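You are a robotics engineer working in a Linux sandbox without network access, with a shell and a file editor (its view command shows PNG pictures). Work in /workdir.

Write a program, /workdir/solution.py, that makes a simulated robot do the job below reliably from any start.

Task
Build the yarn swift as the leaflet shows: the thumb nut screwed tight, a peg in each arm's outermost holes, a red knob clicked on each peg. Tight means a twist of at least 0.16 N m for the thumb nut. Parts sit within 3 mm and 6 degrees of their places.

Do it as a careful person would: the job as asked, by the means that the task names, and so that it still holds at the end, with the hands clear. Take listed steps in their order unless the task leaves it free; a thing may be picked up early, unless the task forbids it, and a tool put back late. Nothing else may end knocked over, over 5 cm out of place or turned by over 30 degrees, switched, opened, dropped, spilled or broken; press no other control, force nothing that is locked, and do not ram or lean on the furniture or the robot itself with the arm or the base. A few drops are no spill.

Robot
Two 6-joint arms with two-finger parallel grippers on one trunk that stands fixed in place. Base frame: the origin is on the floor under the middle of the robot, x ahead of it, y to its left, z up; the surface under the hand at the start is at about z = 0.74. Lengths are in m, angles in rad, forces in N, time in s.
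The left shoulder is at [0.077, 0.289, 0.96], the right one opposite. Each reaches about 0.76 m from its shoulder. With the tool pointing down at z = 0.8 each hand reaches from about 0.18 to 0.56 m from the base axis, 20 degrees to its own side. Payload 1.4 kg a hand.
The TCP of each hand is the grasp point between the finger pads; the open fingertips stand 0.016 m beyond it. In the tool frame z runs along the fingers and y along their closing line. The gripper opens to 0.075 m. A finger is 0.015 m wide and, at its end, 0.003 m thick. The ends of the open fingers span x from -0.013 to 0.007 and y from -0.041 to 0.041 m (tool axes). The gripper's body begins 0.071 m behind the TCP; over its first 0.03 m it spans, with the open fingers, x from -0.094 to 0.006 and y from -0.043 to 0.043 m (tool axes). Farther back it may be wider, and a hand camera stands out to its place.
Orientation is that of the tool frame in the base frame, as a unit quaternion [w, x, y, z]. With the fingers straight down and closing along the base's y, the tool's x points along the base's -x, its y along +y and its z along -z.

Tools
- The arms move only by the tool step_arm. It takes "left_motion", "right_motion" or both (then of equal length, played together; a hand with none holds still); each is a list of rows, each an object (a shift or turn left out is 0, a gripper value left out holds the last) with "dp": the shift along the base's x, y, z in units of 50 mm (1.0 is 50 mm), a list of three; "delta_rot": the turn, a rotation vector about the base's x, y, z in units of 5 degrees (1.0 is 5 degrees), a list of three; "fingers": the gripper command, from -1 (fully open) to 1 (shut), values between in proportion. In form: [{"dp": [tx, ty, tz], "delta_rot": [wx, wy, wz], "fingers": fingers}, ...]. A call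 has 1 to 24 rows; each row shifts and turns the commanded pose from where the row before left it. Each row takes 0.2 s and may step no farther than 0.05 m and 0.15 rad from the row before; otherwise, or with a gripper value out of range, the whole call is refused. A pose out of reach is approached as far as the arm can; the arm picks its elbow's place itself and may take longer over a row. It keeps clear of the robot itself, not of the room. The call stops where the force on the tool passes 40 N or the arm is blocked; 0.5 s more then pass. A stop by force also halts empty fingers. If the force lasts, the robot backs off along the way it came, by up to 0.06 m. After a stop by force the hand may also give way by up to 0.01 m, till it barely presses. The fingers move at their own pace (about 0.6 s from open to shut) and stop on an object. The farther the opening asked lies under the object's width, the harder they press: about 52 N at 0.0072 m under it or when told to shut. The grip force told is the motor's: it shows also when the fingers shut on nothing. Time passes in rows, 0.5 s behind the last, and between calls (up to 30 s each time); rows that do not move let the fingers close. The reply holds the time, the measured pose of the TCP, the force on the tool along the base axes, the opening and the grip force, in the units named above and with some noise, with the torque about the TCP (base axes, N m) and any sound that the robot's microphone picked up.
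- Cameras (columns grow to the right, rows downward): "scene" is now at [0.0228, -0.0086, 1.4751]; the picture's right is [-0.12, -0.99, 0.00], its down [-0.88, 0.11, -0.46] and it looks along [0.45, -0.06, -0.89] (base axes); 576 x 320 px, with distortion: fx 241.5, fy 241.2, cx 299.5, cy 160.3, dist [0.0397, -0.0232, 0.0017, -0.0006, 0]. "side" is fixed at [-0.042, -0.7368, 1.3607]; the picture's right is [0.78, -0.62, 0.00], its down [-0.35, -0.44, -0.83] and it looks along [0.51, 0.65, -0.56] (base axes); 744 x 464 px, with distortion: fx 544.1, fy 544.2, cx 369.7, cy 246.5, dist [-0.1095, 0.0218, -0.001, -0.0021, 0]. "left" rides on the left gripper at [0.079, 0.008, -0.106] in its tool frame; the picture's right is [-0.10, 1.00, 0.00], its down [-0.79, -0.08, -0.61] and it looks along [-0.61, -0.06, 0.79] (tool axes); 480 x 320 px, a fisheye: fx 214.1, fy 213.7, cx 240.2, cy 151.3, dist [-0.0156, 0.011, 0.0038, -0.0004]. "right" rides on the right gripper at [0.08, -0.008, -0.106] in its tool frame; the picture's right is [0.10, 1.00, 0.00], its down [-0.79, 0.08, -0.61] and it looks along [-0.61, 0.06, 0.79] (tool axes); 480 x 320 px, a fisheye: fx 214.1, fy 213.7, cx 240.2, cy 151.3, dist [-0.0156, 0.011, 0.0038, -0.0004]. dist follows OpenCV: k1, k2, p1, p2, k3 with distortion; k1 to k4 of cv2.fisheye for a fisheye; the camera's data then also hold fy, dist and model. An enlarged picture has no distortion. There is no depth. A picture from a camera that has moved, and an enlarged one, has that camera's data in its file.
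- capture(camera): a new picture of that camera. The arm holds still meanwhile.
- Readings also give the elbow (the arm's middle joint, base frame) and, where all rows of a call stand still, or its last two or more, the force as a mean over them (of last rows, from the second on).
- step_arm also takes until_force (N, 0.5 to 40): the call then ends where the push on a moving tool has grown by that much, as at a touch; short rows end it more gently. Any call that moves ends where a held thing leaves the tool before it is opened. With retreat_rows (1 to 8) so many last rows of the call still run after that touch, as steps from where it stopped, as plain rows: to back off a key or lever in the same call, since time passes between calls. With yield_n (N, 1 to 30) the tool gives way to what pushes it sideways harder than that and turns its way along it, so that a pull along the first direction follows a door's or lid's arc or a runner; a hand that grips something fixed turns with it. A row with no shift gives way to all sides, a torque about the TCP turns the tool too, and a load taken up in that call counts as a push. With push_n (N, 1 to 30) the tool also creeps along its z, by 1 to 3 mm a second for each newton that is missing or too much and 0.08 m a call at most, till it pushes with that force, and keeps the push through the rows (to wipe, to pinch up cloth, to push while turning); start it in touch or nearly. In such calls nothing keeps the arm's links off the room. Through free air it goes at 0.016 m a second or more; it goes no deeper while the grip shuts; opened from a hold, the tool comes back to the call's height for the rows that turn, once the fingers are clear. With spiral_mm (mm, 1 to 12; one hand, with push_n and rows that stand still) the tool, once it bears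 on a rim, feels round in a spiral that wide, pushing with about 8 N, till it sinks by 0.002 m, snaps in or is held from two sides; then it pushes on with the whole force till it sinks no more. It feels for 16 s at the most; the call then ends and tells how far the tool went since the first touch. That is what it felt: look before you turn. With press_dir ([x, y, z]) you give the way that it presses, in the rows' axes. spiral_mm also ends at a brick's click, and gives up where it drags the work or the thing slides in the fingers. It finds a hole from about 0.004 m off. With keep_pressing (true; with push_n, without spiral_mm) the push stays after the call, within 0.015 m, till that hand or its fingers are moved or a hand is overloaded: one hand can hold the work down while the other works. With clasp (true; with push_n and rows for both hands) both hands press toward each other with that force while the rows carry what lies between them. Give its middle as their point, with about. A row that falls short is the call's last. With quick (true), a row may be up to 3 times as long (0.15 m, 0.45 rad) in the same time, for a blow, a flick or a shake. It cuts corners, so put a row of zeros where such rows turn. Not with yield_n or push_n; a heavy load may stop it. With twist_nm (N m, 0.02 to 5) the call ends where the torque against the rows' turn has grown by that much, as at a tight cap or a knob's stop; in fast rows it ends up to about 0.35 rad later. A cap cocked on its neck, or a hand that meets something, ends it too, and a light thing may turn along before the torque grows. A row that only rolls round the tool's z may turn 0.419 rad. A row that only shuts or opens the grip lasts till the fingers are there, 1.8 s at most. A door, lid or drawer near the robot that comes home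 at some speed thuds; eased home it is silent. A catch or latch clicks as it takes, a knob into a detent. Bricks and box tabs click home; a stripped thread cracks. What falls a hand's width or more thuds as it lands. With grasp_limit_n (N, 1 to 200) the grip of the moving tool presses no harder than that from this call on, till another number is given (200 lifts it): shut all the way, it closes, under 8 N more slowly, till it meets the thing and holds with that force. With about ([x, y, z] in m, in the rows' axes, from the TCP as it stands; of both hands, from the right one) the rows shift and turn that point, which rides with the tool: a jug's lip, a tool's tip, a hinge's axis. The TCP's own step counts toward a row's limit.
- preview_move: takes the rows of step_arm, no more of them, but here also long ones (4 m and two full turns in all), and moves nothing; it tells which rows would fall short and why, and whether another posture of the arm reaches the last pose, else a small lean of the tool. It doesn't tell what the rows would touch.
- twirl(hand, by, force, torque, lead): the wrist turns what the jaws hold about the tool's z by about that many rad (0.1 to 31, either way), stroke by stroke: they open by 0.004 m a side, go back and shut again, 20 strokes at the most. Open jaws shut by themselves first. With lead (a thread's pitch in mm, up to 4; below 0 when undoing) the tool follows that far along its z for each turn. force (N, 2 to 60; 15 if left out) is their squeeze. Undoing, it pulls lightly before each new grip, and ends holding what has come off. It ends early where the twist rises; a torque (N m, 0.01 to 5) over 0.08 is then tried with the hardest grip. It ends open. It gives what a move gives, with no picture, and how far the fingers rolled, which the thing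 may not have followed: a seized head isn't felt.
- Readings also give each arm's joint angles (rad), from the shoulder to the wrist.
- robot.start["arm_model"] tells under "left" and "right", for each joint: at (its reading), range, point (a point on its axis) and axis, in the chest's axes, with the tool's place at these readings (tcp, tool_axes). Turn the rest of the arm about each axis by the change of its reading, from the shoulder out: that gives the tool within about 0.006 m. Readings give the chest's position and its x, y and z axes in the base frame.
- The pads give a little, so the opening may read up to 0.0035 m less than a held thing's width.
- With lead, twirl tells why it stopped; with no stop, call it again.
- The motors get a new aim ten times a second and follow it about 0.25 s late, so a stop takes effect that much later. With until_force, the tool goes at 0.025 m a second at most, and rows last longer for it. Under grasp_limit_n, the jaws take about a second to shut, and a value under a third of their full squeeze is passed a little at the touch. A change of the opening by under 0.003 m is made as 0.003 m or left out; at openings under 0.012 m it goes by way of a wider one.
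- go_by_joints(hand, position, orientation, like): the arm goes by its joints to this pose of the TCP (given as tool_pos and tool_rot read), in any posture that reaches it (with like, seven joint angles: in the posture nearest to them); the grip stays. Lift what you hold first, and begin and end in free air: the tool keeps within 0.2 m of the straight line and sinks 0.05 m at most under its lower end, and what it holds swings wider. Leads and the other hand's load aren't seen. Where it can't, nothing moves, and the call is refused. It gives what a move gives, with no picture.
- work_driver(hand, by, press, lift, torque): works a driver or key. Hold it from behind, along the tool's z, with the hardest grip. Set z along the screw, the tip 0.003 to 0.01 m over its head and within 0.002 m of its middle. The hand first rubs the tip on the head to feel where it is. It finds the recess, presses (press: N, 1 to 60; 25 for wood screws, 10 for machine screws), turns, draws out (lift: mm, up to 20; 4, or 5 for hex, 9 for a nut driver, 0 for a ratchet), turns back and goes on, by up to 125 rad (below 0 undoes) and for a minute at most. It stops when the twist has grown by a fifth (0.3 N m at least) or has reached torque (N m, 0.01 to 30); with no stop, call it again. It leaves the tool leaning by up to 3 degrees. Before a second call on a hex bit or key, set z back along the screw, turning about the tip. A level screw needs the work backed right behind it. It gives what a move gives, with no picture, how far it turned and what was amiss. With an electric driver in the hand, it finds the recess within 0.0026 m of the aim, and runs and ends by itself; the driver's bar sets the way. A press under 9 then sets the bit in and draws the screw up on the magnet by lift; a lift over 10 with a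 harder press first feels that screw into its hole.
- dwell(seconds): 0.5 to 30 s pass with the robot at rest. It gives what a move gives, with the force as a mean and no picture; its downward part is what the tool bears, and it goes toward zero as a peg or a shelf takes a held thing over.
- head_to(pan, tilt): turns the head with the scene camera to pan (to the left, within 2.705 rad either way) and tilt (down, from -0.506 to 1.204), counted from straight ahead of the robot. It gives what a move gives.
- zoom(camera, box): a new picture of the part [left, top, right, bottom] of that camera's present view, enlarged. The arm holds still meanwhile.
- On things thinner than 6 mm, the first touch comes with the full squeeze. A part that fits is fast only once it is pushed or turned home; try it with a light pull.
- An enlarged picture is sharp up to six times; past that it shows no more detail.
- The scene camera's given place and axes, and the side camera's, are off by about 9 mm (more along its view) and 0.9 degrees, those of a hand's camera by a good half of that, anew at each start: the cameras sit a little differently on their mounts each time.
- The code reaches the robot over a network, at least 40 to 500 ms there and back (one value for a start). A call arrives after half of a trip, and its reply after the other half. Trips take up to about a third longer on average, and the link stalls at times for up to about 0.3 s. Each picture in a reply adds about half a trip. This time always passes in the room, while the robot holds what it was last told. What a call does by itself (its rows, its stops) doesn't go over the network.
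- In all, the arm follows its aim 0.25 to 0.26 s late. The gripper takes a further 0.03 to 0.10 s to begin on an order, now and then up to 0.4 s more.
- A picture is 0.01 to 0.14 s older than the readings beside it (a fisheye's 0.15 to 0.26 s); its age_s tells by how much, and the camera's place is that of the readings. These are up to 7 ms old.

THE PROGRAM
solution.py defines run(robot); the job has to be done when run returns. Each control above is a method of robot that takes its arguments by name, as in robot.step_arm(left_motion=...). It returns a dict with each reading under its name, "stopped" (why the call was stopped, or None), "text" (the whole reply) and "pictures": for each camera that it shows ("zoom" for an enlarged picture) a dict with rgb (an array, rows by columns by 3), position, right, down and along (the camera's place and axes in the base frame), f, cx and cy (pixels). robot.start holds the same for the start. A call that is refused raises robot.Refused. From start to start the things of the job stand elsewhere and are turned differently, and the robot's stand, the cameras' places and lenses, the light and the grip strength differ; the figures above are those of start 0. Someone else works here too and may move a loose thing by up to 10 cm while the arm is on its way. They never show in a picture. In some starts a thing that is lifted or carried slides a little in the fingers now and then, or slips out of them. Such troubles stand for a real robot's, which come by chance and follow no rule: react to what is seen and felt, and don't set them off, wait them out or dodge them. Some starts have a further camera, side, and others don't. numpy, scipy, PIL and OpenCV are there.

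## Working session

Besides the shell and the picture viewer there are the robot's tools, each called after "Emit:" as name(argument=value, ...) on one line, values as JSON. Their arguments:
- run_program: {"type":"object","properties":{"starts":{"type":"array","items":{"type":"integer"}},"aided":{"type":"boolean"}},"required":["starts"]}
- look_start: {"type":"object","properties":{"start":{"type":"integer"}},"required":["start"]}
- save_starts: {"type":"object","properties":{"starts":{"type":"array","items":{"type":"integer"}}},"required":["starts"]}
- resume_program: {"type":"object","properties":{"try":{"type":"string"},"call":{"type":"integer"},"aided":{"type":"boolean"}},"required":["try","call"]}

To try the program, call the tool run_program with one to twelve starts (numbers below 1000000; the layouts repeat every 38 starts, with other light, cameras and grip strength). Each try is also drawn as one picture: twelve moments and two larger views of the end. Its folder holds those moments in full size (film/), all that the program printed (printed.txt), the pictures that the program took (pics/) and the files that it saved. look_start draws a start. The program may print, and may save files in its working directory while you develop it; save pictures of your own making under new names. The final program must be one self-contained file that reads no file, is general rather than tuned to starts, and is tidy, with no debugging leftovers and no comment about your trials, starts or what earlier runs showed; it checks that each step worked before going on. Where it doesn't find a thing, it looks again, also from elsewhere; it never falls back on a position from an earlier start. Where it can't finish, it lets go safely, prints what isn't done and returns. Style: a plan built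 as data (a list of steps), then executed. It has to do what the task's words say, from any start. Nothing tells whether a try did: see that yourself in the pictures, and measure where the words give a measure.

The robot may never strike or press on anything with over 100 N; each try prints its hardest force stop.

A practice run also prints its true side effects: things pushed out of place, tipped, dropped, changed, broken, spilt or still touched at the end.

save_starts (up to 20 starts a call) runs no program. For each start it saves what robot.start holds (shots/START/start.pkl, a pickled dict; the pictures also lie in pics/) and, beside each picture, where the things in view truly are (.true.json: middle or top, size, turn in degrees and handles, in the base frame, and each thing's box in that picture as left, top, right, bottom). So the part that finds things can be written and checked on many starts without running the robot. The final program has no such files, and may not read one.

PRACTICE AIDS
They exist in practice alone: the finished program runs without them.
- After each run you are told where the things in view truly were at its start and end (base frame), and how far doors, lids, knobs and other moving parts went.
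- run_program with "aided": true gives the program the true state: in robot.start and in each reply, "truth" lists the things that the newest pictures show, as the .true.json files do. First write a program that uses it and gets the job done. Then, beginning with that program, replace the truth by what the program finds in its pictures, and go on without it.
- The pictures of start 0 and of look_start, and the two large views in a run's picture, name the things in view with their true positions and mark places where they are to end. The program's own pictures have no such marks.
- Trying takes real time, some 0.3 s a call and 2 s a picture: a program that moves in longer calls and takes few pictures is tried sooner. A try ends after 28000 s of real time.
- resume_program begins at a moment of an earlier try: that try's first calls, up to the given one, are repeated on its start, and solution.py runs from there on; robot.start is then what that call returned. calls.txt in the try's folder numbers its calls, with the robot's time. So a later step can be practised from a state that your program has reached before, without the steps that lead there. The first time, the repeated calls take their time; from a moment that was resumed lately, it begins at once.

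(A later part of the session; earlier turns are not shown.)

```bash
cd /workdir && cat src/f_bench.py src/i_plan.py
```

```text
# --------------------------------------------------------------------------- looking

KIT = [*BARS, "spacer", "washer", "nut"] + ["peg", "knob"] * 4
# kind: what it goes on, its height there, and how far over that it meets bolt, hole or pin
FITS = {"cross foot": ("foot", 0.0, 0.081), "spacer": ("foot", 0.018, 0.072),
        "washer": ("foot", 0.052, 0.038), "lower arm": ("foot", 0.058, 0.032),
        "upper arm": ("lower arm", 0.0, 0.023), "nut": ("foot", 0.0845, 0.0055),
        "peg": ("arms", 0.003, 0.015), "knob": ("peg", 0.082, 0.007)}
LAPPED = ("cross foot", "upper arm")                      # these drop into their base's notch
TWINS = {"lower arm": "upper arm", "upper arm": "lower arm"}      # alike but for the notch
PADS = np.array([-1, 0, 9]) * MM                          # the middle of the pads, in the tool's axes
IN_HAND = spread([1, 0.5, 1], [0.7, 3, 0.7])               # how a part may sit between the fingers
PLAY = {"lower arm": spread(0.4, [2, 2, 3]), "upper arm": spread(0.3, 0.7),     # and on its base
        "peg": spread([0.3, 0.3, 1], [1.2, 1.2, 0.1]), "nut": spread([0.4, 0.4, 1.5], 0.1)}


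def tally(bodies):
    """The share of their outlines that agreed with the last pictures, and the points on these."""
    seen = sum(body.seen for body in bodies)
    return sum(body.support * body.seen for body in bodies) / max(seen, 1), seen


def zoom_box(lens, P, magnify):
    """The part of a camera's view around a point given in its axes."""
    half = (np.full(2, lens.size[1]) if lens.fisheye else lens.size) / 2 / magnify
    middle = np.clip(lens.project(P), half, lens.size - half)
    return [int(round(v)) for v in (*(middle - half), *(middle + half))]


class Bench:
    """What is known of the things on the table, and the ways to look at them."""

    def __init__(self, robot):
        self.robot = robot
        self.arms = [Arm(robot, hand) for hand in ("left", "right")]
        self.bodies, self.phantoms = [], []
        self.platform, self.trunk = Body("platform", pose()), Body("trunk", pose())
        self.head_error = pose()

    def all(self, kind):
        return [body for body in self.bodies if body.kind == kind]

    def one(self, kind):
        if not self.all(kind):
            raise Setback(f"the {kind} is not to be seen")
        return self.all(kind)[0]

    def built(self, kind):
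        return [body for body in self.all(kind) if body.base is not None]

    def loose(self, kind):
        return [body for body in self.all(kind) if body.base is None]

    def seats(self, kind):
        """The empty seats for a kind of part, each as its base and its pose on that."""
        on, z, _ = FITS[kind]
        if kind == "peg":
            seats = [(bar, flat(side * HOLES[-1] * MM, 0, z)) for bar in self.swift()[1:] for side in (1, -1)]
        elif kind == "knob":
            seats = [(peg, flat(0, 0, z)) for peg in self.built("peg")]
        else:
            yaws = range(0, 180, 15) if kind == "lower arm" else [90 * (kind in LAPPED)]
            seats = [(self.one(on), flat(0, 0, z, yaw * DEG)) for yaw in yaws]
        return [(base, seat) for base, seat in seats if not any(
            rider.kind == kind and np.linalg.norm((rider.home - seat)[:2, 3]) < 0.01 for rider in base.riders)]

    def swift(self):
        """The parts of the swift that can move against each other or the board."""
        return self.all("foot") + self.built("lower arm") + self.built("upper arm")

    def missing(self):
        """The kinds of the parts that are neither on the table nor in a hand."""
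        known = self.bodies + [arm.load for arm in self.arms if arm.load]
        return list((Counter(KIT) - Counter(body.kind for body in known)).elements())

    def forget(self, body):
        self.bodies = [other for other in self.bodies if other not in body.family]
        body.mount(None)

    def distrust(self, body):
        self.forget(body)
        self.phantoms.append(body)

    def around(self, arm=None):
        hand = [gripper(arm.opening + 0.001 * arm.shut)] + [arm.load] * bool(arm.load) if arm else []
        return self.bodies + [self.platform] + hand

    def seek(self, sight, bodies, body, span):
        """Searches about for a body that has moved. Feet and arms share the bolt but turn apart."""
        if body.carried:
            most = 8 if body.support > 0.6 else 72
            sight.seek(body, bodies, Y, PADS, np.arange(-most, most + 1, 4) * DEG, 0.014)
            if tilt_of(inv(body.home) @ body.T) > 10 * DEG:
                body.home = body.T
            return
        rotors = self.built("lower arm") if body in self.swift() else []
        for rotor in rotors:
            rotor.mount(None)
        turns = np.arange(-45, 46, 1.5) * DEG if body.kind in BARS else np.zeros(1)
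        sight.seek(body, bodies, Z, body.p, turns, span, max(0.003, span / 20))
        for rotor in rotors:
            foot = self.one("foot")
            foot.place(shifted(foot.T, (body.p - foot.p) * [1, 1, 0]))
            rotor.mount(foot, flat(0, 0, rotor.p[2] - foot.p[2], yaw_of(rotor.T) - yaw_of(foot.T)))

    def adjust(self, sight, bodies, free, span=0.021):
        """Fits the camera and the free bodies; searches about for those that do not agree."""
        def fit():
            for body in free:
                body.cov = (body.slack * (carry_over(IN_HAND, body.T) + spread([0, 0, 3], 0)) if body.carried
                            else PLAY[body.kind] if body.base else on_top(body.T))
            return sight.fit(bodies, free, (7, 5, 4, 3, 3), only=[b for b in bodies if b.kind != "gripper"])

        agreement, swift = fit(), self.swift()
        for body in sorted(free, key=lambda b: b not in swift[1:]):
            group = [b for b in body.family if body in swift[1:] or not set(b.chain) & set(swift[1:])]
            support, seen = tally(group)
            enough = (0.97 if len(sight.views) > 1 else 0.6) if body.carried else 0.5
            if seen < 20 or support > enough or body.base and body not in swift[:2]:
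                continue
            camera, states = sight.C, [dict(vars(b)) for b in bodies]
            self.seek(sight, bodies, body, span)
            again, (better, shown) = fit(), tally(group)
            if better > support + 0.15 * (1 - support) and better * shown > 0.8 * support * seen + 5:
                agreement = again
            else:
                sight.C = camera
                for other, state in zip(bodies, states):
                    vars(other).update(state)
        return agreement

    def overview(self):
        """Pictures of the head's camera: the whole, and each half of the board enlarged."""
        view = View(self.robot.capture(camera="scene")["pictures"]["scene"])
        sight = Sight([view], view.T @ self.head_error, spread(9, 1))
        board = self.bodies[0].T if self.bodies else find_board(sight)
        if board is None:
            raise Setback("the board is not to be seen")
        for side in (1, -1):
            corners = list(itertools.product((-0.2, 0.21), (-0.04 * side, 0.46 * side), (0, 0.04)))
            uv = view.project(apply(inv(sight.C) @ board, corners))
            part = zoom_box(view, view.rays([(uv.min(0) + uv.max(0)) / 2])[0],
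                            max(1.5, (view.size / np.ptp(uv, axis=0)).min()))
            sight.views.append(View(self.robot.zoom(camera="scene", box=part)["pictures"]["zoom"]))
        if not self.bodies:
            first = [Body("board", board)]
            first += Search(sight, first + [self.platform]).find(BARS, 0.35)
            for body in first:
                body.cov = on_top(body.T, 15, 2)
            if sight.fit(first + [self.platform], first, (8, 6, 4, 3, 3)) < 0.45:
                raise Setback("the board does not look as it should")
            self.bodies, self.head_error = first[:1], inv(view.T) @ sight.C
        return sight

    def shoot(self, arm, close=None, wide=True, zooms=(2.0,)):
        """Takes the hand camera's whole view and enlarged ones around a point in the room."""
        views = []
        if wide:
            views.append(View(self.robot.capture(camera=arm.hand)["pictures"][arm.hand]))
        for magnify in zooms if close is not None else ():
            part = zoom_box(arm.lens, apply(inv(arm.T @ arm.mount), close), magnify)
            views.append(View(self.robot.zoom(camera=arm.hand, box=part)["pictures"]["zoom"]))
        moved = arm.since_look()
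        return Sight(views, arm.T @ arm.mount, spread(1 + 4 * moved, 0.3 + 1.5 * moved), arm.mount)

    def orient(self, arm, sight):
        """Finds where the camera stands from the room's edges in its whole view."""
        bodies, guess, tries = self.around(arm), sight.C, []
        apart = [body for body in self.bodies if not body.base and not body.riders]
        for span, marks in ((max(2 * np.sqrt(sight.cov[3, 3]), 2 * DEG), self.bodies),
                            (7 * DEG, apart), (12 * DEG, apart)):
            sight.C = guess
            sight.aim(bodies, span, marks)
            agreement = sight.fit(bodies, (), (9, 6, 4), only=marks, start=guess)
            tries.append((min(agreement, 1.5 * tally(apart)[0] + 10 / (1 + tally(apart)[1])), sight.C))
            if tries[-1][0] > 0.45:
                break
        sight.C = max(tries, key=lambda t: t[0])[1]

    def look(self, arm, close=None, free=(), wide=False):
        """Fits the hand's pose and that of the free bodies to new pictures of its camera."""
        far = arm.since_look() > 0.15
        sight, bodies = self.shoot(arm, close, wide or far or close is None), self.around(arm)
        if far:
            self.orient(arm, sight)
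        if self.adjust(sight, bodies, list(free)) < 0.2:
            raise Setback(f"the {arm.hand} camera does not show what it should")
        arm.correct(sight.C @ inv(arm.mount))
        return sight

    def cross_look(self, arm, other, base):
        """Settles, from the other hand's camera, what a hand's own cannot tell: how far off
        the part in that hand is, compared with the base that it is to go on."""
        part, hand = arm.load, Body("gripper", arm.T)
        ray, long = np.r_[unit((inv(part.T) @ arm.mount)[:3, 3]), 0, 0, 0], part.kind in BARS
        twin = Body(part.kind, arm.T @ part.T, np.outer(ray, ray) * (4 * MM) ** 2 + spread(4 * long * X, 0)
                    + carry_over(spread(0.5, [0.5, 4, 0.5]), pose(R=part.T[:3, :3])))
        hand.solids, far = hand_solids(arm.opening), np.linalg.norm(twin.p - other.T[:3, 3])
        sight = self.shoot(other, twin.p, False, [3.5 * far + 0.5] * long + [min(6, 11 * far + 0.5)])
        sight.cov, bodies = spread(3, 0.3), self.around(other) + [hand, twin]
        sight.aim(bodies, 0.8 * DEG, self.bodies + [twin])
        sight.fit(bodies, [twin], (10, 7, 5, 4, 3, 3), only=[base, twin])
        if all(body.support > 0.55 and body.seen > 8 for body in (base, twin)):
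            part.T = part.home = inv(arm.T) @ twin.T
            part.slack = 0.1

    def calibrate(self, arm):
        """Finds how the camera sits on its hand, from the fingers in its view."""
        sight = self.shoot(arm, apply(arm.T, [0, 0, -0.005]), zooms=(1.6,))
        self.orient(arm, sight)
        hand, view = gripper(arm.opening), sight.views[-1]
        bodies, frame = [hand, Body("screen", pose(), carried=True)], sight.frame(hand)
        shifts = np.array([pose(p) for p in itertools.product(np.arange(-20, 21, 2) * MM, repeat=3)])
        outline = Outline(view, sight.place(bodies), [hand], 8)
        hand.home = hand.T = shifts[outline.scan(view, frame @ shifts @ inv(frame), 4.0).argmax()]
        sight.fit(bodies, [hand], (6, 4, 3, 2), camera=False, only=[hand])
        if hand.support < 0.6:
            raise Setback(f"the {arm.hand} camera does not show its fingers")
        sight.mount = arm.mount = inv(hand.T) @ arm.mount
        arm.correct(sight.C @ inv(arm.mount))
        return sight

    def inspect(self, arm, part):
        """Looks at a loose part from close by, and finds it anew if it is not where it was."""
        before = part.T
        sight = self.look(arm, part.middle, [part], wide=True)
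        search = Search(sight, [body for body in self.around(arm) if body is not part])
        best = search.trial(part.kind, inv(search.board.T) @ part.T)
        if part.kind not in BARS:
            best = search.resettle(best)
            if best.support < 0.78 or best.toppled:
                best = max(best, search.resettle(best, part.kind != "washer"), key=lambda body: body.merit)
            if best.support < 0.4 or best.total < 15:
                best = max([best] + search.trials([part.kind]), key=lambda body: body.merit)
        elif best.support < 0.85:
            best = max([best] + search.trials([part.kind]), key=lambda bar: bar.support * min(bar.seen, 150))
        if best.support < 0.25 or best.total < 10:
            self.distrust(part)
            raise Setback(f"the {part.kind} is not where it was")
        part.T = spun_like(best.T, before, np.pi if part.kind in BARS else 1e-9)
        if part.kind in TWINS and best.support + 0.03 < search.trial(
                TWINS[part.kind], inv(search.board.T) @ part.T).support:
            self.bodies = [Body(TWINS[body.kind], body.T) if body.kind in TWINS and not body.base else body
                           for body in self.bodies]
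            raise Setback("the two arms were taken for each other")


# --------------------------------------------------------------------------- the job

class Builder(Fitter):
    """The steps of the plan. Each one returns at once if its result stands already."""

    def __init__(self, robot):
        super().__init__(robot)
        self.sited = self.tight = False
        self.site = None

    def goals(self, kind, seats):
        """Seats as costs and poses. Close to a shoulder, a peg comes down too slanted;
        beyond the bolt, the wrist leans the wrong way for the push that a knob needs."""
        def cost(p):
            return max(0, {"peg": 120 * (0.28 - min(arm.chain.distance(p) for arm in self.arms)),
                           "knob": 40 * (p[0] + 0.03 - self.one("foot").p[0])}.get(kind, 0))
        return [(cost(T[:3, 3]), T) for T in (base.T @ seat for base, seat in seats)]

    def plan_for(self, part, seats):
        """The best way to bring a part to a seat; the lower arm has to suit the upper one too."""
        goals = self.goals(part.kind, seats)
        for k, (_, T) in enumerate(goals if part.kind == "lower arm" else []):
            with supposing(part, T):
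                plans = [self.plan_for(bar, [(part, flat(0, 0, 0, np.pi / 2))])
                         for bar in self.loose("upper arm")]
            goals[k] = min([20.0] + [plan.cost for plan in plans]), T
        return self.choose(part, goals, FITS[part.kind][2])

    def best_turn(self, kind, planner):
        """The turn of the arms, most often none, after which the planner finds the best plan."""
        angles = {"upper arm": (30, -30, 60, -60, 90), "peg": (90, -90, 180), "knob": (90, -90, 180)}
        rotor, best = (self.built("lower arm") or self.all("foot"))[0], (np.inf, 0, Plan(np.inf))
        for angle in np.array((0, *angles.get(kind, ()))) * DEG:
            extra = (2 + abs(angle) / 2) * (angle != 0)
            if best[0] > extra + 4:
                with supposing(rotor, rotor.T @ flat(0, 0, 0, angle)):
                    for plan in planner():
                        best = min(best, (plan.cost + extra, angle, plan), key=lambda b: b[0])
        return best[1:]

    def fetch(self, kind):
        """Takes a loose part to its seat, or does what has to come before that."""
        parts, seats = self.loose(kind), self.seats(kind)
        ready = [part for part in parts if kind == "peg" or not part.askew]
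        angle, plan = self.best_turn(kind, lambda: (self.plan_for(part, seats) for part in ready))
        if plan.cost == np.inf:
            self.relocate(parts[0])
        elif angle:
            self.turn_arms(angle)
        elif self.take(plan):
            self.insert(plan.arm, *seats[plan.seat])

    def carry_on(self, arm):
        """Tries once more to fit the part that a hand is left holding; then takes it anew."""
        part, seats = arm.load, self.seats(arm.load.kind)
        angle, plan = self.best_turn(part.kind, lambda: [self.choose_put(
            arm, self.goals(part.kind, seats), FITS[part.kind][2])])
        if plan.cost == np.inf or part.tries >= (4 if part.kind == "peg" else 2):
            self.put_aside(arm)
        elif angle:
            self.turn_arms(angle)
        else:
            self.insert(arm, *seats[plan.seat])

    def build(self, kind, count=1):
        """Sees to it that so many parts of a kind are in their seats."""
        for _ in range(12):
            if len(self.built(kind)) >= count:
                return
            holder = next((arm for arm in self.arms if arm.load), None)
            if holder and holder.load.kind != kind:
                self.put_aside(holder)
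            elif not holder and not self.loose(kind):
                self.survey(kind)
                if not self.loose(kind) and len(self.built(kind)) < count:
                    raise Setback(f"no {kind} is to be seen")
            else:
                if kind in ("peg", "knob"):               # over a foot the arms bear a push
                    self.align_arms(np.pi / 2, 8 * DEG)
                self.carry_on(holder) if holder else self.fetch(kind)
        raise Setback(f"the {kind} cannot be taken")

    def find_parts(self):
        """Finds the board and the parts; after a setback, checks what was known of them."""
        if not self.bodies:
            self.robot.head_to(pan=-0.05, tilt=1.0)
        else:
            self.take_stock()
        if not self.all("foot") and not self.site or not all(arm.calibrated for arm in self.arms):
            self.survey()
            if not self.all("foot") or not all(arm.calibrated for arm in self.arms):
                raise Setback("the pictures do not show enough to begin")

    def sites(self, foot, cross):
        """Poses near the foot's own where the swift has room and the hands reach it, with costs."""
        clutter, tall = self.clutter(foot, cross), self.clutter(foot, above=0.05)
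        spokes = np.linspace(-0.125, 0.125, 11)[:, None, None] * [X, Y]
        hubs = []
        for shift in itertools.product(np.arange(-0.042, 0.043, 0.014), repeat=2):
            hub, far = foot.p + (*shift, 0), np.hypot(*shift)
            near, farther = sorted(arm.chain.distance(hub) for arm in self.arms)
            if far < 0.043:
                hubs.append((50 * max(0, near - 0.41) + 10 * max(0, farther - 0.5) + 8 * far
                             + 300 * max(0, 0.205 - tall(hub)) + 15 * max(0, 0.13 - clutter(hub)), hub))
        hubs = sorted(hubs, key=lambda h: h[0])
        for cost, hub in hubs[:3] + [h for h in hubs[3:] if np.allclose(h[1], foot.p)]:
            for angle in np.arange(-45, 91, 15) * DEG:
                T = flat(*hub, yaw_of(foot.T) + angle)
                if clutter(apply(T, spokes)).min() > 0.03:
                    yield cost + 0.3 * abs(angle) + 1.0 * (not np.allclose(T, foot.T, atol=1e-3)), T

    def site_foot(self):
        """Shifts and turns the foot a little, if the hands reach it much better that way."""
        while not self.sited:
            holder = next((arm for arm in self.arms if arm.load), None)
            if holder:
                self.set_down(holder, self.site)
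                self.sited = True
                return
            if not self.all("foot") or not self.all("cross foot"):
                self.survey()
            foot, cross, sites = self.one("foot"), self.one("cross foot"), []
            for cost, T in self.sites(foot, cross):
                with supposing(foot, T):
                    sites.append((cost + min(30, self.plan_for(cross, self.seats(cross.kind)).cost), T))
            plan = self.choose(foot, sites, 0.01)
            best = min(sites, key=lambda site: site[0], default=(0, foot.T))[1]
            self.sited = plan.cost == np.inf or np.allclose(best, foot.T, atol=1e-3)
            if not self.sited:
                self.site = [sites[plan.seat]]
                self.take(plan)

    def clear_nook(self):
        """Moves the small parts that the arms would shut in, or that lean under them."""
        for _ in range(8):
            hub = self.one("foot").p
            parts = [part for part in self.loose("nut") + self.loose("knob")
                     if np.linalg.norm(part.p - hub) < 0.2 and (part.p[0] < 0.3 or part.askew)]
            if not parts or self.built("cross foot") or any(arm.load for arm in self.arms):
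                return
            self.relocate(parts[0])

    def tighten(self):
        if not self.tight:
            self.screw(self.built("nut")[0])
            self.tight = True

    def align_arms(self, period=np.pi, within=3 * DEG):
        """Turns the lower arm into line with the foot, or with either foot."""
        self.turn_arms(wrap(yaw_of(self.one("foot").T) - yaw_of(self.one("lower arm").T), period), within)

    def review(self):
        self.take_stock()
        if self.missing():
            raise Setback(f"a {self.missing()[0]} is not in its place")

    def recover(self):
        """Takes all push off the hands, frees empty ones and lifts them clear."""
        for arm in self.arms:
            if arm.T[2, 3] < TOP + 0.2:
                with contextlib.suppress(Setback, self.robot.Refused):
                    arm.shunned.append(arm.q if arm.goal is None else arm.goal)
                    arm.relax()
                    if arm.load is None and arm.shut:
                        arm.grip(arm.opening + 0.014)
                    room, solids = self.room(), hand_solids(arm.opening, arm.load)
                    rungs = arm.rungs(arm.q, 6)
                    gaps = [room.gap(solids, T, 0.012) for T in arm.forward(np.array(rungs))[0]]
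                    arm.follow(rungs[:max(2, np.argmax(gaps) + 1)], free=False)

    def give_up(self):
        """Sets down what the hands hold and takes them away."""
        for arm in self.arms:
            with contextlib.suppress(Setback, self.robot.Refused):
                if arm.load is not None:
                    self.put_aside(arm)
        with contextlib.suppress(Setback, self.robot.Refused):
            self.park()


PLAN = [
    ("find the parts", Builder.find_parts),
    ("set the foot within reach", Builder.site_foot),
    ("clear the room for the swift", Builder.clear_nook),
    ("lap the cross foot over the foot", Builder.build, "cross foot"),
    ("put the spacer on the bolt", Builder.build, "spacer"),
    ("put the washer on the bolt", Builder.build, "washer"),
    ("put the arm with its notch up on the bolt", Builder.build, "lower arm"),
    ("lap the other arm over it", Builder.build, "upper arm"),
    ("put the thumb nut on the bolt", Builder.build, "nut"),
    ("screw the thumb nut tight", Builder.tighten),
    *[(f"push peg {n} into an outermost hole", Builder.build, "peg", n) for n in (1, 2, 3, 4)],
    *[(f"click knob {n} onto a peg", Builder.build, "knob", n) for n in (1, 2, 3, 4)],
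    ("turn the arms into line with the feet", Builder.align_arms),
    ("take the hands away and check the swift", Builder.review),
]
TRIES = 6


def run(robot):
    """Works through the plan; after a setback it goes through it again from the top."""
    builder, setbacks, index = Builder(robot), Counter(), 0
    while index < len(PLAN):
        name, action, *arguments = PLAN[index]
        try:
            action(builder, *arguments)
            index += 1
        except (Setback, robot.Refused) as trouble:
            print(f"{name}: {trouble}")
            setbacks[name] += 1
            builder.recover()
            if setbacks[name] == TRIES:
                builder.give_up()
                print("Not done:", "; ".join(step[0] for step in PLAN[index:]))
                return
            index = 0
    print("The yarn swift is built.")
```

```bash
cd /workdir && cat src/g_hands.py
```

```text
# --------------------------------------------------------------------------- choosing grasps

DOWN = np.diag([-1.0, 1.0, -1.0])
PARK = (0.26, 0.37, 1.01)
# where a hand looks from, in the board's frame: x, y to its own side, and its turn inward
VANTAGES = ((-0.1, 0.22, 70), (-0.1, 0.08, 20), (-0.08, 0.33, 0), (-0.02, 0.25, -50))
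LOOKOUTS = ((0.33, 0.3, 1.01), (0.36, 0.37, 1.01), (0.3, 0.39, 1.01), (0.43, 0.39, 1.01), (0.35, 0.24, 1.03))
# kind: width between the fingers, height of the fingertips over the part's underside
GRIPS = {**{kind: (0.030, 0.003) for kind in BARS}, "spacer": (0.040, 0.003), "washer": (0.034, 0.0015),
         "nut": (0.027, 0.005), "peg": (0.014, 0.045), "knob": (0.024, 0.0025)}
RISES = {"knob": (0, 3, 6), "nut": (0, 4), "spacer": (0, 9, 18)}       # mm higher up that they still hold
GAPE = 0.016                                              # room round a part between the open fingers
HOVER = pose(-Z * 0.05)                                   # from a grasp back to where the hand looks at it
Plan = namedtuple("Plan", "cost arm part stance at seat put", defaults=[None] * 6)


def grasp(kind, pitch, along=0.0, rise=0.0):
    """The tool's pose in a part's frame; a pitch above zero leans the wrist back."""
    height = GRIPS[kind][1] + rise + 0.007 * (abs(np.cos(pitch)) + abs(np.sin(pitch)))
    return pose((along, 0, height), turn(-Y * pitch) @ DOWN) @ pose(-PADS)


@functools.cache
def grasps(kind, toppled, rough):
    """Costs of the ways to hold a kind of part, and these ways; rough ones only serve to move it."""
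    if kind in BARS:
        offsets = {"foot": (38, 55, -38), "lower arm": (25, 35, -25, -35, -45)}.get(kind, (28, 38, -38, -48))
        ways = [(0.002 * pitch ** 2 + 0.02 * abs(along) + (along < 0), grasp(kind, pitch * DEG, along * MM))
                for pitch in range(-8, 33, 8) for along in offsets]
    elif rough:
        ways = [(0.3 * rise + 0.2 * abs(along), grasp(kind, pitch * DEG, along * MM, rise * MM))
                for pitch in (range(-126, 127, 6) if toppled == 1 else range(-78, 49, 6))
                for along in (0, 3) for rise in RISES.get(kind, (0,))]
    else:
        ways = [(0.002 * (pitch - 8) ** 2 + 1.5 * (abs(pitch) > 40), grasp(kind, pitch * DEG))
                for pitch in range(-44, 45, 8)]
        ways += [(0.08 * pitch + 0.2 * back, grasp(kind, side * pitch * DEG, -side * back * MM))
                 for pitch in (*range(52, 93, 5), 102, 112, 122) for side in (1, -1) if toppled == 1
                 for back in ((4.5,) if kind == "peg" else (0, 3.5))]
    if toppled == 2:
        ways = [(cost, upended(kind) @ T) for cost, T in ways]
    if kind == "washer":                                  # on its post it can be taken deeper
        ways += [(cost - 1.5, shifted(T, -Z * 0.004)) for cost, T in ways]
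    part = Room([Body(kind, pose())])
    ways = [way for way in ways if part.gap(SHAPES["gripper"] + SHAPES["camera"], way[1]) > 0.004]
    return tuple(map(np.array, zip(*ways)))


def spins(kind):
    """The turns about its own z that leave a part looking the same."""
    return [flat(0, 0, 0, yaw) for yaw in np.arange(0, 360, 180 if kind in BARS else 15) * DEG]


def strain(arm, poses):
    """How awkward each tool pose is for an arm; inf where it is out of reach."""
    costs = np.full(poses.shape[:-2], np.inf)
    likely = (poses[..., 2, 2] < -0.4) & (arm.chain.distance(poses[..., :3, 3]) < 0.75)
    if likely.any():
        q, margin = arm.solve(poses[likely])
        room = np.maximum(np.minimum(q - arm.chain.low, arm.chain.high - q), 0.01)
        cost = 0.1 * q[:, 5] ** 2 + (0.05 / room).sum(1) + 0.3 / room[:, 2] + 4 * np.maximum(0.72 - room[:, 2], 0)
        cost += sum(3 * np.exp(-((q - bad) ** 2).sum(1) / 0.1) for bad in arm.shunned)
        cost[(margin < 0.06) | (room[:, 2] < 0.33)] = np.inf
        read_poses = arm.chain.forward(q)[0]
        for k in np.flatnonzero(np.isfinite(cost) & (read_poses[:, 0, 3] < 0.33)):
            points = apply(read_poses[k], HAND_POINTS)
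            spare = (np.linalg.norm(points - np.clip(points, *PLATFORM), axis=1) - PLATFORM_GAP).min()
            cost[k] += 300 * max(0, 0.012 - spare) if spare > 0 else np.inf
        costs[likely] = cost
    return costs


HAND_POINTS = np.vstack([solid.samples[::2] for solid in hand_solids(0.045)])
PLATFORM = np.sort(SHAPES["platform"][0].corners, 0)[[0, -1]]
PLATFORM_GAP = np.where(HAND_POINTS[:, 0] > 0.05, 0.007, 0.014)       # the camera may come closer


@contextlib.contextmanager
def supposing(body, T):
    before = body.T
    body.place(T)
    try:
        yield
    finally:
        body.place(before)


class Hands(Bench):
    """Getting about without touching anything."""

    def room(self, *but, arm=None):
        """What a hand has to keep off; given an arm, the other hand is part of it."""
        things = [body for body in self.around() if body not in but]
        things += [Body("backdrop", board.T) for board in self.all("board")] + [self.trunk]
        for other in self.arms:
            if arm not in (None, other):
                things.append(Body("gripper", other.T))
                things[-1].solids = hand_solids(other.opening, other.load)
        return Room(things)

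    def clutter(self, *but, above=0.003):
        """A function that tells how far points are, seen from above, from what stands on the board."""
        points = np.vstack([solid.samples for solid in self.room(*but).solids])
        tree = cKDTree(points[points[:, 2] > TOP + above, :2])
        return lambda where: tree.query(np.asarray(where)[..., :2])[0]

    def travel(self, arm, goal, grip=None):
        """Goes to a tool pose by a way that is lifted, and bent, just enough to clear everything."""
        q, margin = arm.solve(goal)
        if margin[0] < 0:
            raise Setback(f"the {arm.hand} hand does not reach that far")
        solids, room = hand_solids(max(arm.opening, grip or 0), arm.load), self.room(arm=arm)
        ends, arm.goal = arm.forward(np.array([arm.q, q[0]]))[0], q[0]
        allowed = np.array([room.gap(solids, T) - 0.002 for T in ends])
        leeway = min(0.015, room.wrist_gap(arm, np.array([arm.q, arm.goal])) - 0.002)

        def better(best, corners):
            """Of two ways, the one that lacks the smaller share of the clearance it should have."""
            path = arm.sweep(*corners, arm.goal, pace=0.015)
            lack = max(0.0, (leeway - room.wrist_gap(arm, path)) / 0.02)
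            for T in arm.forward(path)[0]:
                away = np.linalg.norm(ends[:, :3, 3] - T[:3, 3], axis=1)
                need = min(0.018, *(allowed + 0.2 * np.maximum(away - 0.03, 0)))
                lack = max(lack, (need - room.gap(solids, T, need)) / (max(need, 0) + 0.004))
                if lack >= best[0]:
                    return best
            return lack, corners

        heights, best, chance = ends[:, 2, 3], (np.inf,), np.random.default_rng(len(arm.shunned))
        ladders = [arm.rungs(end, int((heights.max() + 0.22 - z) / 0.02)) for end, z in zip((arm.q, arm.goal), heights)]
        for level in np.arange(heights.min(), heights.max() + 0.2, 0.02):
            if best[0] > 0:
                best = better(best, [rungs[max(0, round((level - z) / 0.02))] for rungs, z in zip(ladders, heights)])
        best = best[0], np.linspace(*best[1], 3)
        for _ in range(300):
            if best[0] > 0.15:
                bend = chance.normal(0, chance.choice([0.04, 0.12]), (3, 6)) * (chance.random((3, 1)) < 0.5)
                best = better(best, np.clip(best[1] + bend, arm.chain.low + 0.04, arm.chain.high - 0.04))
        if best[0] > 0.6:
            raise Setback(f"the {arm.hand} hand finds no clear way")
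        closing = grip is not None and grip < arm.opening - 0.002
        reply = arm.follow(arm.sweep(*best[1], arm.goal), None if closing else grip)
        if reply["stopped"] or np.linalg.norm(arm.T[:3, 3] - goal[:3, 3]) > 0.025:
            raise Setback(f"the {arm.hand} hand did not arrive")
        if closing:
            arm.grip(grip)

    def park(self, but=None):
        """Takes the hands out of the way."""
        for arm in self.arms:
            place = np.array((0.36, 0.3, 1.0) if arm.load and arm.load.kind in BARS else PARK) * [1, arm.side, 1]
            if arm is not but and np.linalg.norm(arm.T[:3, 3] - place) > 0.04:
                self.travel(arm, pose(place, turn(Z * arm.chain.bearing(place)) @ DOWN))

    @staticmethod
    def in_sight(arm, T, point):
        """Whether a point, with room around it, shows past the open fingers of a hand at T."""
        P = apply(inv(T @ arm.mount), point + 0.035 * np.vstack([np.zeros(3), np.eye(3), -np.eye(3)]))
        return (arm.lens.shows(arm.lens.project(P), 25).all()
                and np.isinf(cast([(gripper(OPEN), inv(arm.mount))], unit(P))[0]).all())

    def watcher(self, arm, point):
        """Aims the other hand's camera at a point from the side; gives that hand, if it can."""
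        other = self.arms[arm is self.arms[0]]
        ways = np.array([pose(place, turn(Z * (np.arctan2(*(point - place)[1::-1]) + other.side * aside))
                              @ turn(-Y * pitch * DEG) @ DOWN)
                         for place in np.array(LOOKOUTS) * [1, other.side, 1]
                         for aside in (0, 0.35, 0.7) for pitch in (20, 35, 50)])
        ways = ways[[self.in_sight(other, T, point) for T in ways]]
        eyes = (ways @ other.mount)[:, :3, 3]
        alike = unit(eyes - point) @ unit((arm.T @ arm.mount)[:3, 3] - point)
        costs = strain(other, ways) + 5 * np.abs(np.linalg.norm(eyes - point, axis=1) - 0.45) + 3 * alike ** 4
        room, hand = self.room(arm=other), Body("gripper", pose())
        hand.solids = hand_solids(arm.opening)
        for k in np.argsort(costs)[:np.isfinite(costs).sum() * (other.load is None)]:
            hidden = cast([(hand, shifted(arm.T, -eyes[k] - Z * 0.02))], unit(point - eyes[k])[None])[0][0]
            if (hidden > np.linalg.norm(point - eyes[k]) - 0.02 and room.gap(hand_solids(OPEN), ways[k], 0.06) > 0.05
                    and room.wrist_gap(other, other.solve(ways[k])[0]) > 0.02):
                self.travel(other, ways[k], OPEN)
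                self.look(other)
                return other
        return None

    def view_from(self, arm, x, y, inward):
        """Takes an empty hand high over the board and gives what its camera shows."""
        place = apply(self.one("board").T, (x, arm.side * y, 0.18))
        place[0] = max(place[0], 0.3)
        ways = np.array([pose(place, turn(-Z * arm.side * inward * DEG) @ turn(-Y * pitch * DEG) @ DOWN)
                         for pitch in (0, 10, 20, 30)])
        self.park(but=arm)
        self.travel(arm, ways[np.isfinite(strain(arm, ways)).argmax()], OPEN)
        if arm.calibrated:
            return self.look(arm, place * [1, 1, 0] + Z * TOP, self.swift())
        sight, arm.calibrated = self.calibrate(arm), True
        return sight

    def take_stock(self):
        """Takes the hands away, follows a swift that has moved and forgets parts that are gone."""
        self.park()
        sight = self.overview()
        self.adjust(sight, self.around(), self.swift() + self.built("peg"), 0.11)
        for part in self.bodies[1:]:
            if (part.kind in ("peg", "knob") or not part.base and not part.riders) and part in self.bodies:
                if Search(sight, self.around()).gain(part)[1] < -0.03 and part.support < 0.3:
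                    self.forget(part)

    def glean(self, sight, arm, due):
        """Adds the missing parts that a sight shows: in their seats, if they are due, or loose."""
        for kind in (due, "knob") if due else ():
            for base, seat in self.seats(kind):
                if kind in self.missing():
                    part = Search(sight, self.around(arm)).trial(kind, inv(self.bodies[0].T) @ base.T @ seat)
                    if (part.support > 0.65 and part.seen > 10 and part.total > 15
                            and np.linalg.norm(part.p - (base.T @ seat)[:3, 3]) < 0.005):
                        part.mount(base, spun_like(seat, inv(base.T) @ part.T) if kind == "lower arm" else seat)
                        self.bodies.append(part)
        self.bodies += Search(sight, self.around(arm), self.phantoms).find(self.missing())
        return sight, arm

    def survey(self, due=None):
        """Looks for all parts whose place is not known, from more and more viewpoints."""
        self.park()
        sights = [self.glean(self.overview(), None, due)]
        for vantage, arm in itertools.product(VANTAGES, self.arms):
            if arm.load is None and (self.missing() or not arm.calibrated):
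                with contextlib.suppress(Setback):
                    sights.append(self.glean(self.view_from(arm, *vantage), arm, due))
        for (phantoms, sure), (sight, arm) in itertools.product(((self.phantoms, 0.3), ((), 0.5)), sights):
            self.bodies += Search(sight, self.around(arm), phantoms).find(self.missing(), sure)

    @staticmethod
    def first_clear(arm, poses, starts, costs, opening, room):
        """The cheapest of some tool poses that the hand can come to from its start."""
        solids = hand_solids(opening)
        for k in np.argsort(costs)[:np.isfinite(costs).sum()]:
            way = (starts[k] - poses[k])[:3, 3]
            if (all(room.gap(solids, shifted(poses[k], way * t), 0.002) > 0.0012 for t in (0, 0.25, 0.6, 1))
                    and room.wrist_gap(arm, arm.solve([poses[k], starts[k]])[0]) > 0.015):
                return costs[k], k
        return np.inf, 0

    def best_put(self, arm, puts, costs, opening, entry, room):
        """The easiest of some tool poses to come down to from the height entry."""
        starts = nudged(puts, np.r_[Z * (entry + 0.02), 0, 0, 0])
        return self.first_clear(arm, puts, starts, costs + strain(arm, np.array([puts, starts])).sum(0), opening, room)

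    @staticmethod
    def places(kind, seats, leans):
        """All poses that put a part on one of the seats: their costs, seats' numbers and poses.

        A part that is laid down had best have its top toward the robot.
        """
        corners, found = np.vstack([solid.corners for solid in SHAPES[kind]]), []
        for lean in leans:
            R, laid = turn(Y * lean * DEG), max(abs(lean), leans[0]) > 45
            leaning = pose((-R[0, 2] * extent(kind)[1] / 2, 0, -(corners @ R[2]).min()), R)
            for (k, (cost, T)), spin in itertools.product(enumerate(seats), spins(kind)):
                put = T @ spin @ leaning
                found.append((cost + 0.003 * (abs(lean) - leans[0]) ** 2 + 3 * laid * (1 + put[0, 2]), k, put))
        return map(np.array, zip(*found))

    @staticmethod
    def stances(part):
        """All poses that a part may be taken to have, and the hand's extra roll: with costs."""
        if part.kind in BARS:
            return [(0.01 * roll ** 2, part.T @ spin,
                     pose(Z * 0.02 * abs(np.sin(roll * DEG)), turn(X * roll * DEG)))
                    for spin in spins(part.kind) for roll in (0, 5, -5, 10, -10, 14, -14, 18, -18)]
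        ends, middle = [part.T], Z * extent(part.kind)[1] / 2
        if part.kind == "spacer" and part.toppled:
            ends.append(part.T @ upended(part.kind))
        stances = [(0, T @ spin, pose()) for T in ends for spin in spins(part.kind)]
        if part.askew and not part.toppled:               # the closing fingers right it
            stances += [(8 * abs(roll), T, turned(pose(), X * roll, middle)) for _, T, _ in stances
                        for roll in -np.arcsin(T[2, 1]) * np.array([0.5, 1]) if abs(roll) > 5 * DEG]
        return stances

    def choose(self, part, seats, entry, leans=(0,), rough=False):
        """The easiest way to take a part and put it on one of the seats, (cost, pose) pairs,
        coming down from the height entry."""
        best, room, width = Plan(np.inf), self.room(part), GRIPS[part.kind][0]
        above = Room(self.bodies[:1] + [body for body in self.swift()[1:] if body is not part])
        if not seats or above.gap(part.solids, shifted(part.T, Z * (0.066 - extent(part.kind)[1] / 2))) < 0.006:
            return best
        grasp_costs, ways = grasps(part.kind, part.toppled, rough)
        place_costs, numbers, places = self.places(part.kind, seats, leans)
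        stance_costs, stances, rolls = map(np.array, zip(*self.stances(part)))
        picks = (stances @ rolls)[None] @ ways[:, None]
        for arm in self.arms:
            pick_costs = grasp_costs[:, None] + stance_costs + strain(arm, np.array([picks, picks @ HOVER])).sum(0)
            pick_costs[room.hides(part.middle, (picks @ HOVER @ arm.mount)[..., :3, 3])] = np.inf
            for g in np.argsort(pick_costs.min(1)):
                if pick_costs[g].min() + place_costs.min() + 0.7 >= best.cost:
                    break
                put_cost, k = self.best_put(arm, places @ ways[g], place_costs, width + 0.012, entry, room)
                if put_cost + pick_costs[g].min() < best.cost:
                    pick_cost, j = self.first_clear(arm, picks[g], picks[g] @ HOVER, pick_costs[g], width + GAPE, room)
                    if put_cost + pick_cost < best.cost:
                        best = Plan(put_cost + pick_cost, arm, part, stances[j], picks[g, j], numbers[k], places[k])
        return best

    def choose_put(self, arm, seats, entry, leans=(0,)):
        """The easiest pose on one of the seats for the part that a hand holds."""
        costs, numbers, places = self.places(arm.load.kind, seats, leans)
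        cost, k = self.best_put(arm, places @ inv(arm.load.T), costs, arm.opening + 0.012, entry, self.room())
        return Plan(cost, arm, arm.load, seat=numbers[k], put=places[k])

    def free_spots(self, part, near):
        """A few places on the board where a part is in nobody's way and easy to take."""
        clutter, board = self.clutter(part), self.one("board").T
        radius = extent(part.kind)[0] + 0.035 * (part.kind == "peg")
        hubs = [foot.p for foot in self.all("foot") if foot is not part]
        length = max(0, np.ptp(np.vstack([solid.corners for solid in part.solids])[:, 0]) / 2 - radius)
        line = np.linspace(-length, length, 13)[:, None] * X
        spots = []
        for x, y, yaw in itertools.product(np.arange(-0.11, 0.15, 0.04), np.arange(-0.36, 0.37, 0.04),
                                           np.arange(0, 180, 15 if part.kind in BARS else 180) * DEG):
            T = board @ flat(x, y, 0, yaw)
            points, local = apply(T, line), apply(flat(x, y, 0, yaw), line)[:, :2] / MM
            gap = clutter(points).min() - radius
            if gap > 0.014 and T[0, 3] > 0.25 and ((local > MAT[:, 0]) & (local < MAT[:, 1])).all():
                reach = min(arm.chain.distance(T[:3, 3]) for arm in self.arms)
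                spots.append((3 * np.linalg.norm(T[:3, 3] - near) + 15 * abs(reach - 0.33)
                              + 100 * max(0, 0.035 - gap)
                              + sum(40 * max(0, 0.23 - np.linalg.norm(T[:3, 3] - hub)) for hub in hubs), T))
        return sorted(spots, key=lambda spot: spot[0])[:12 if part.kind in BARS else 3]
```

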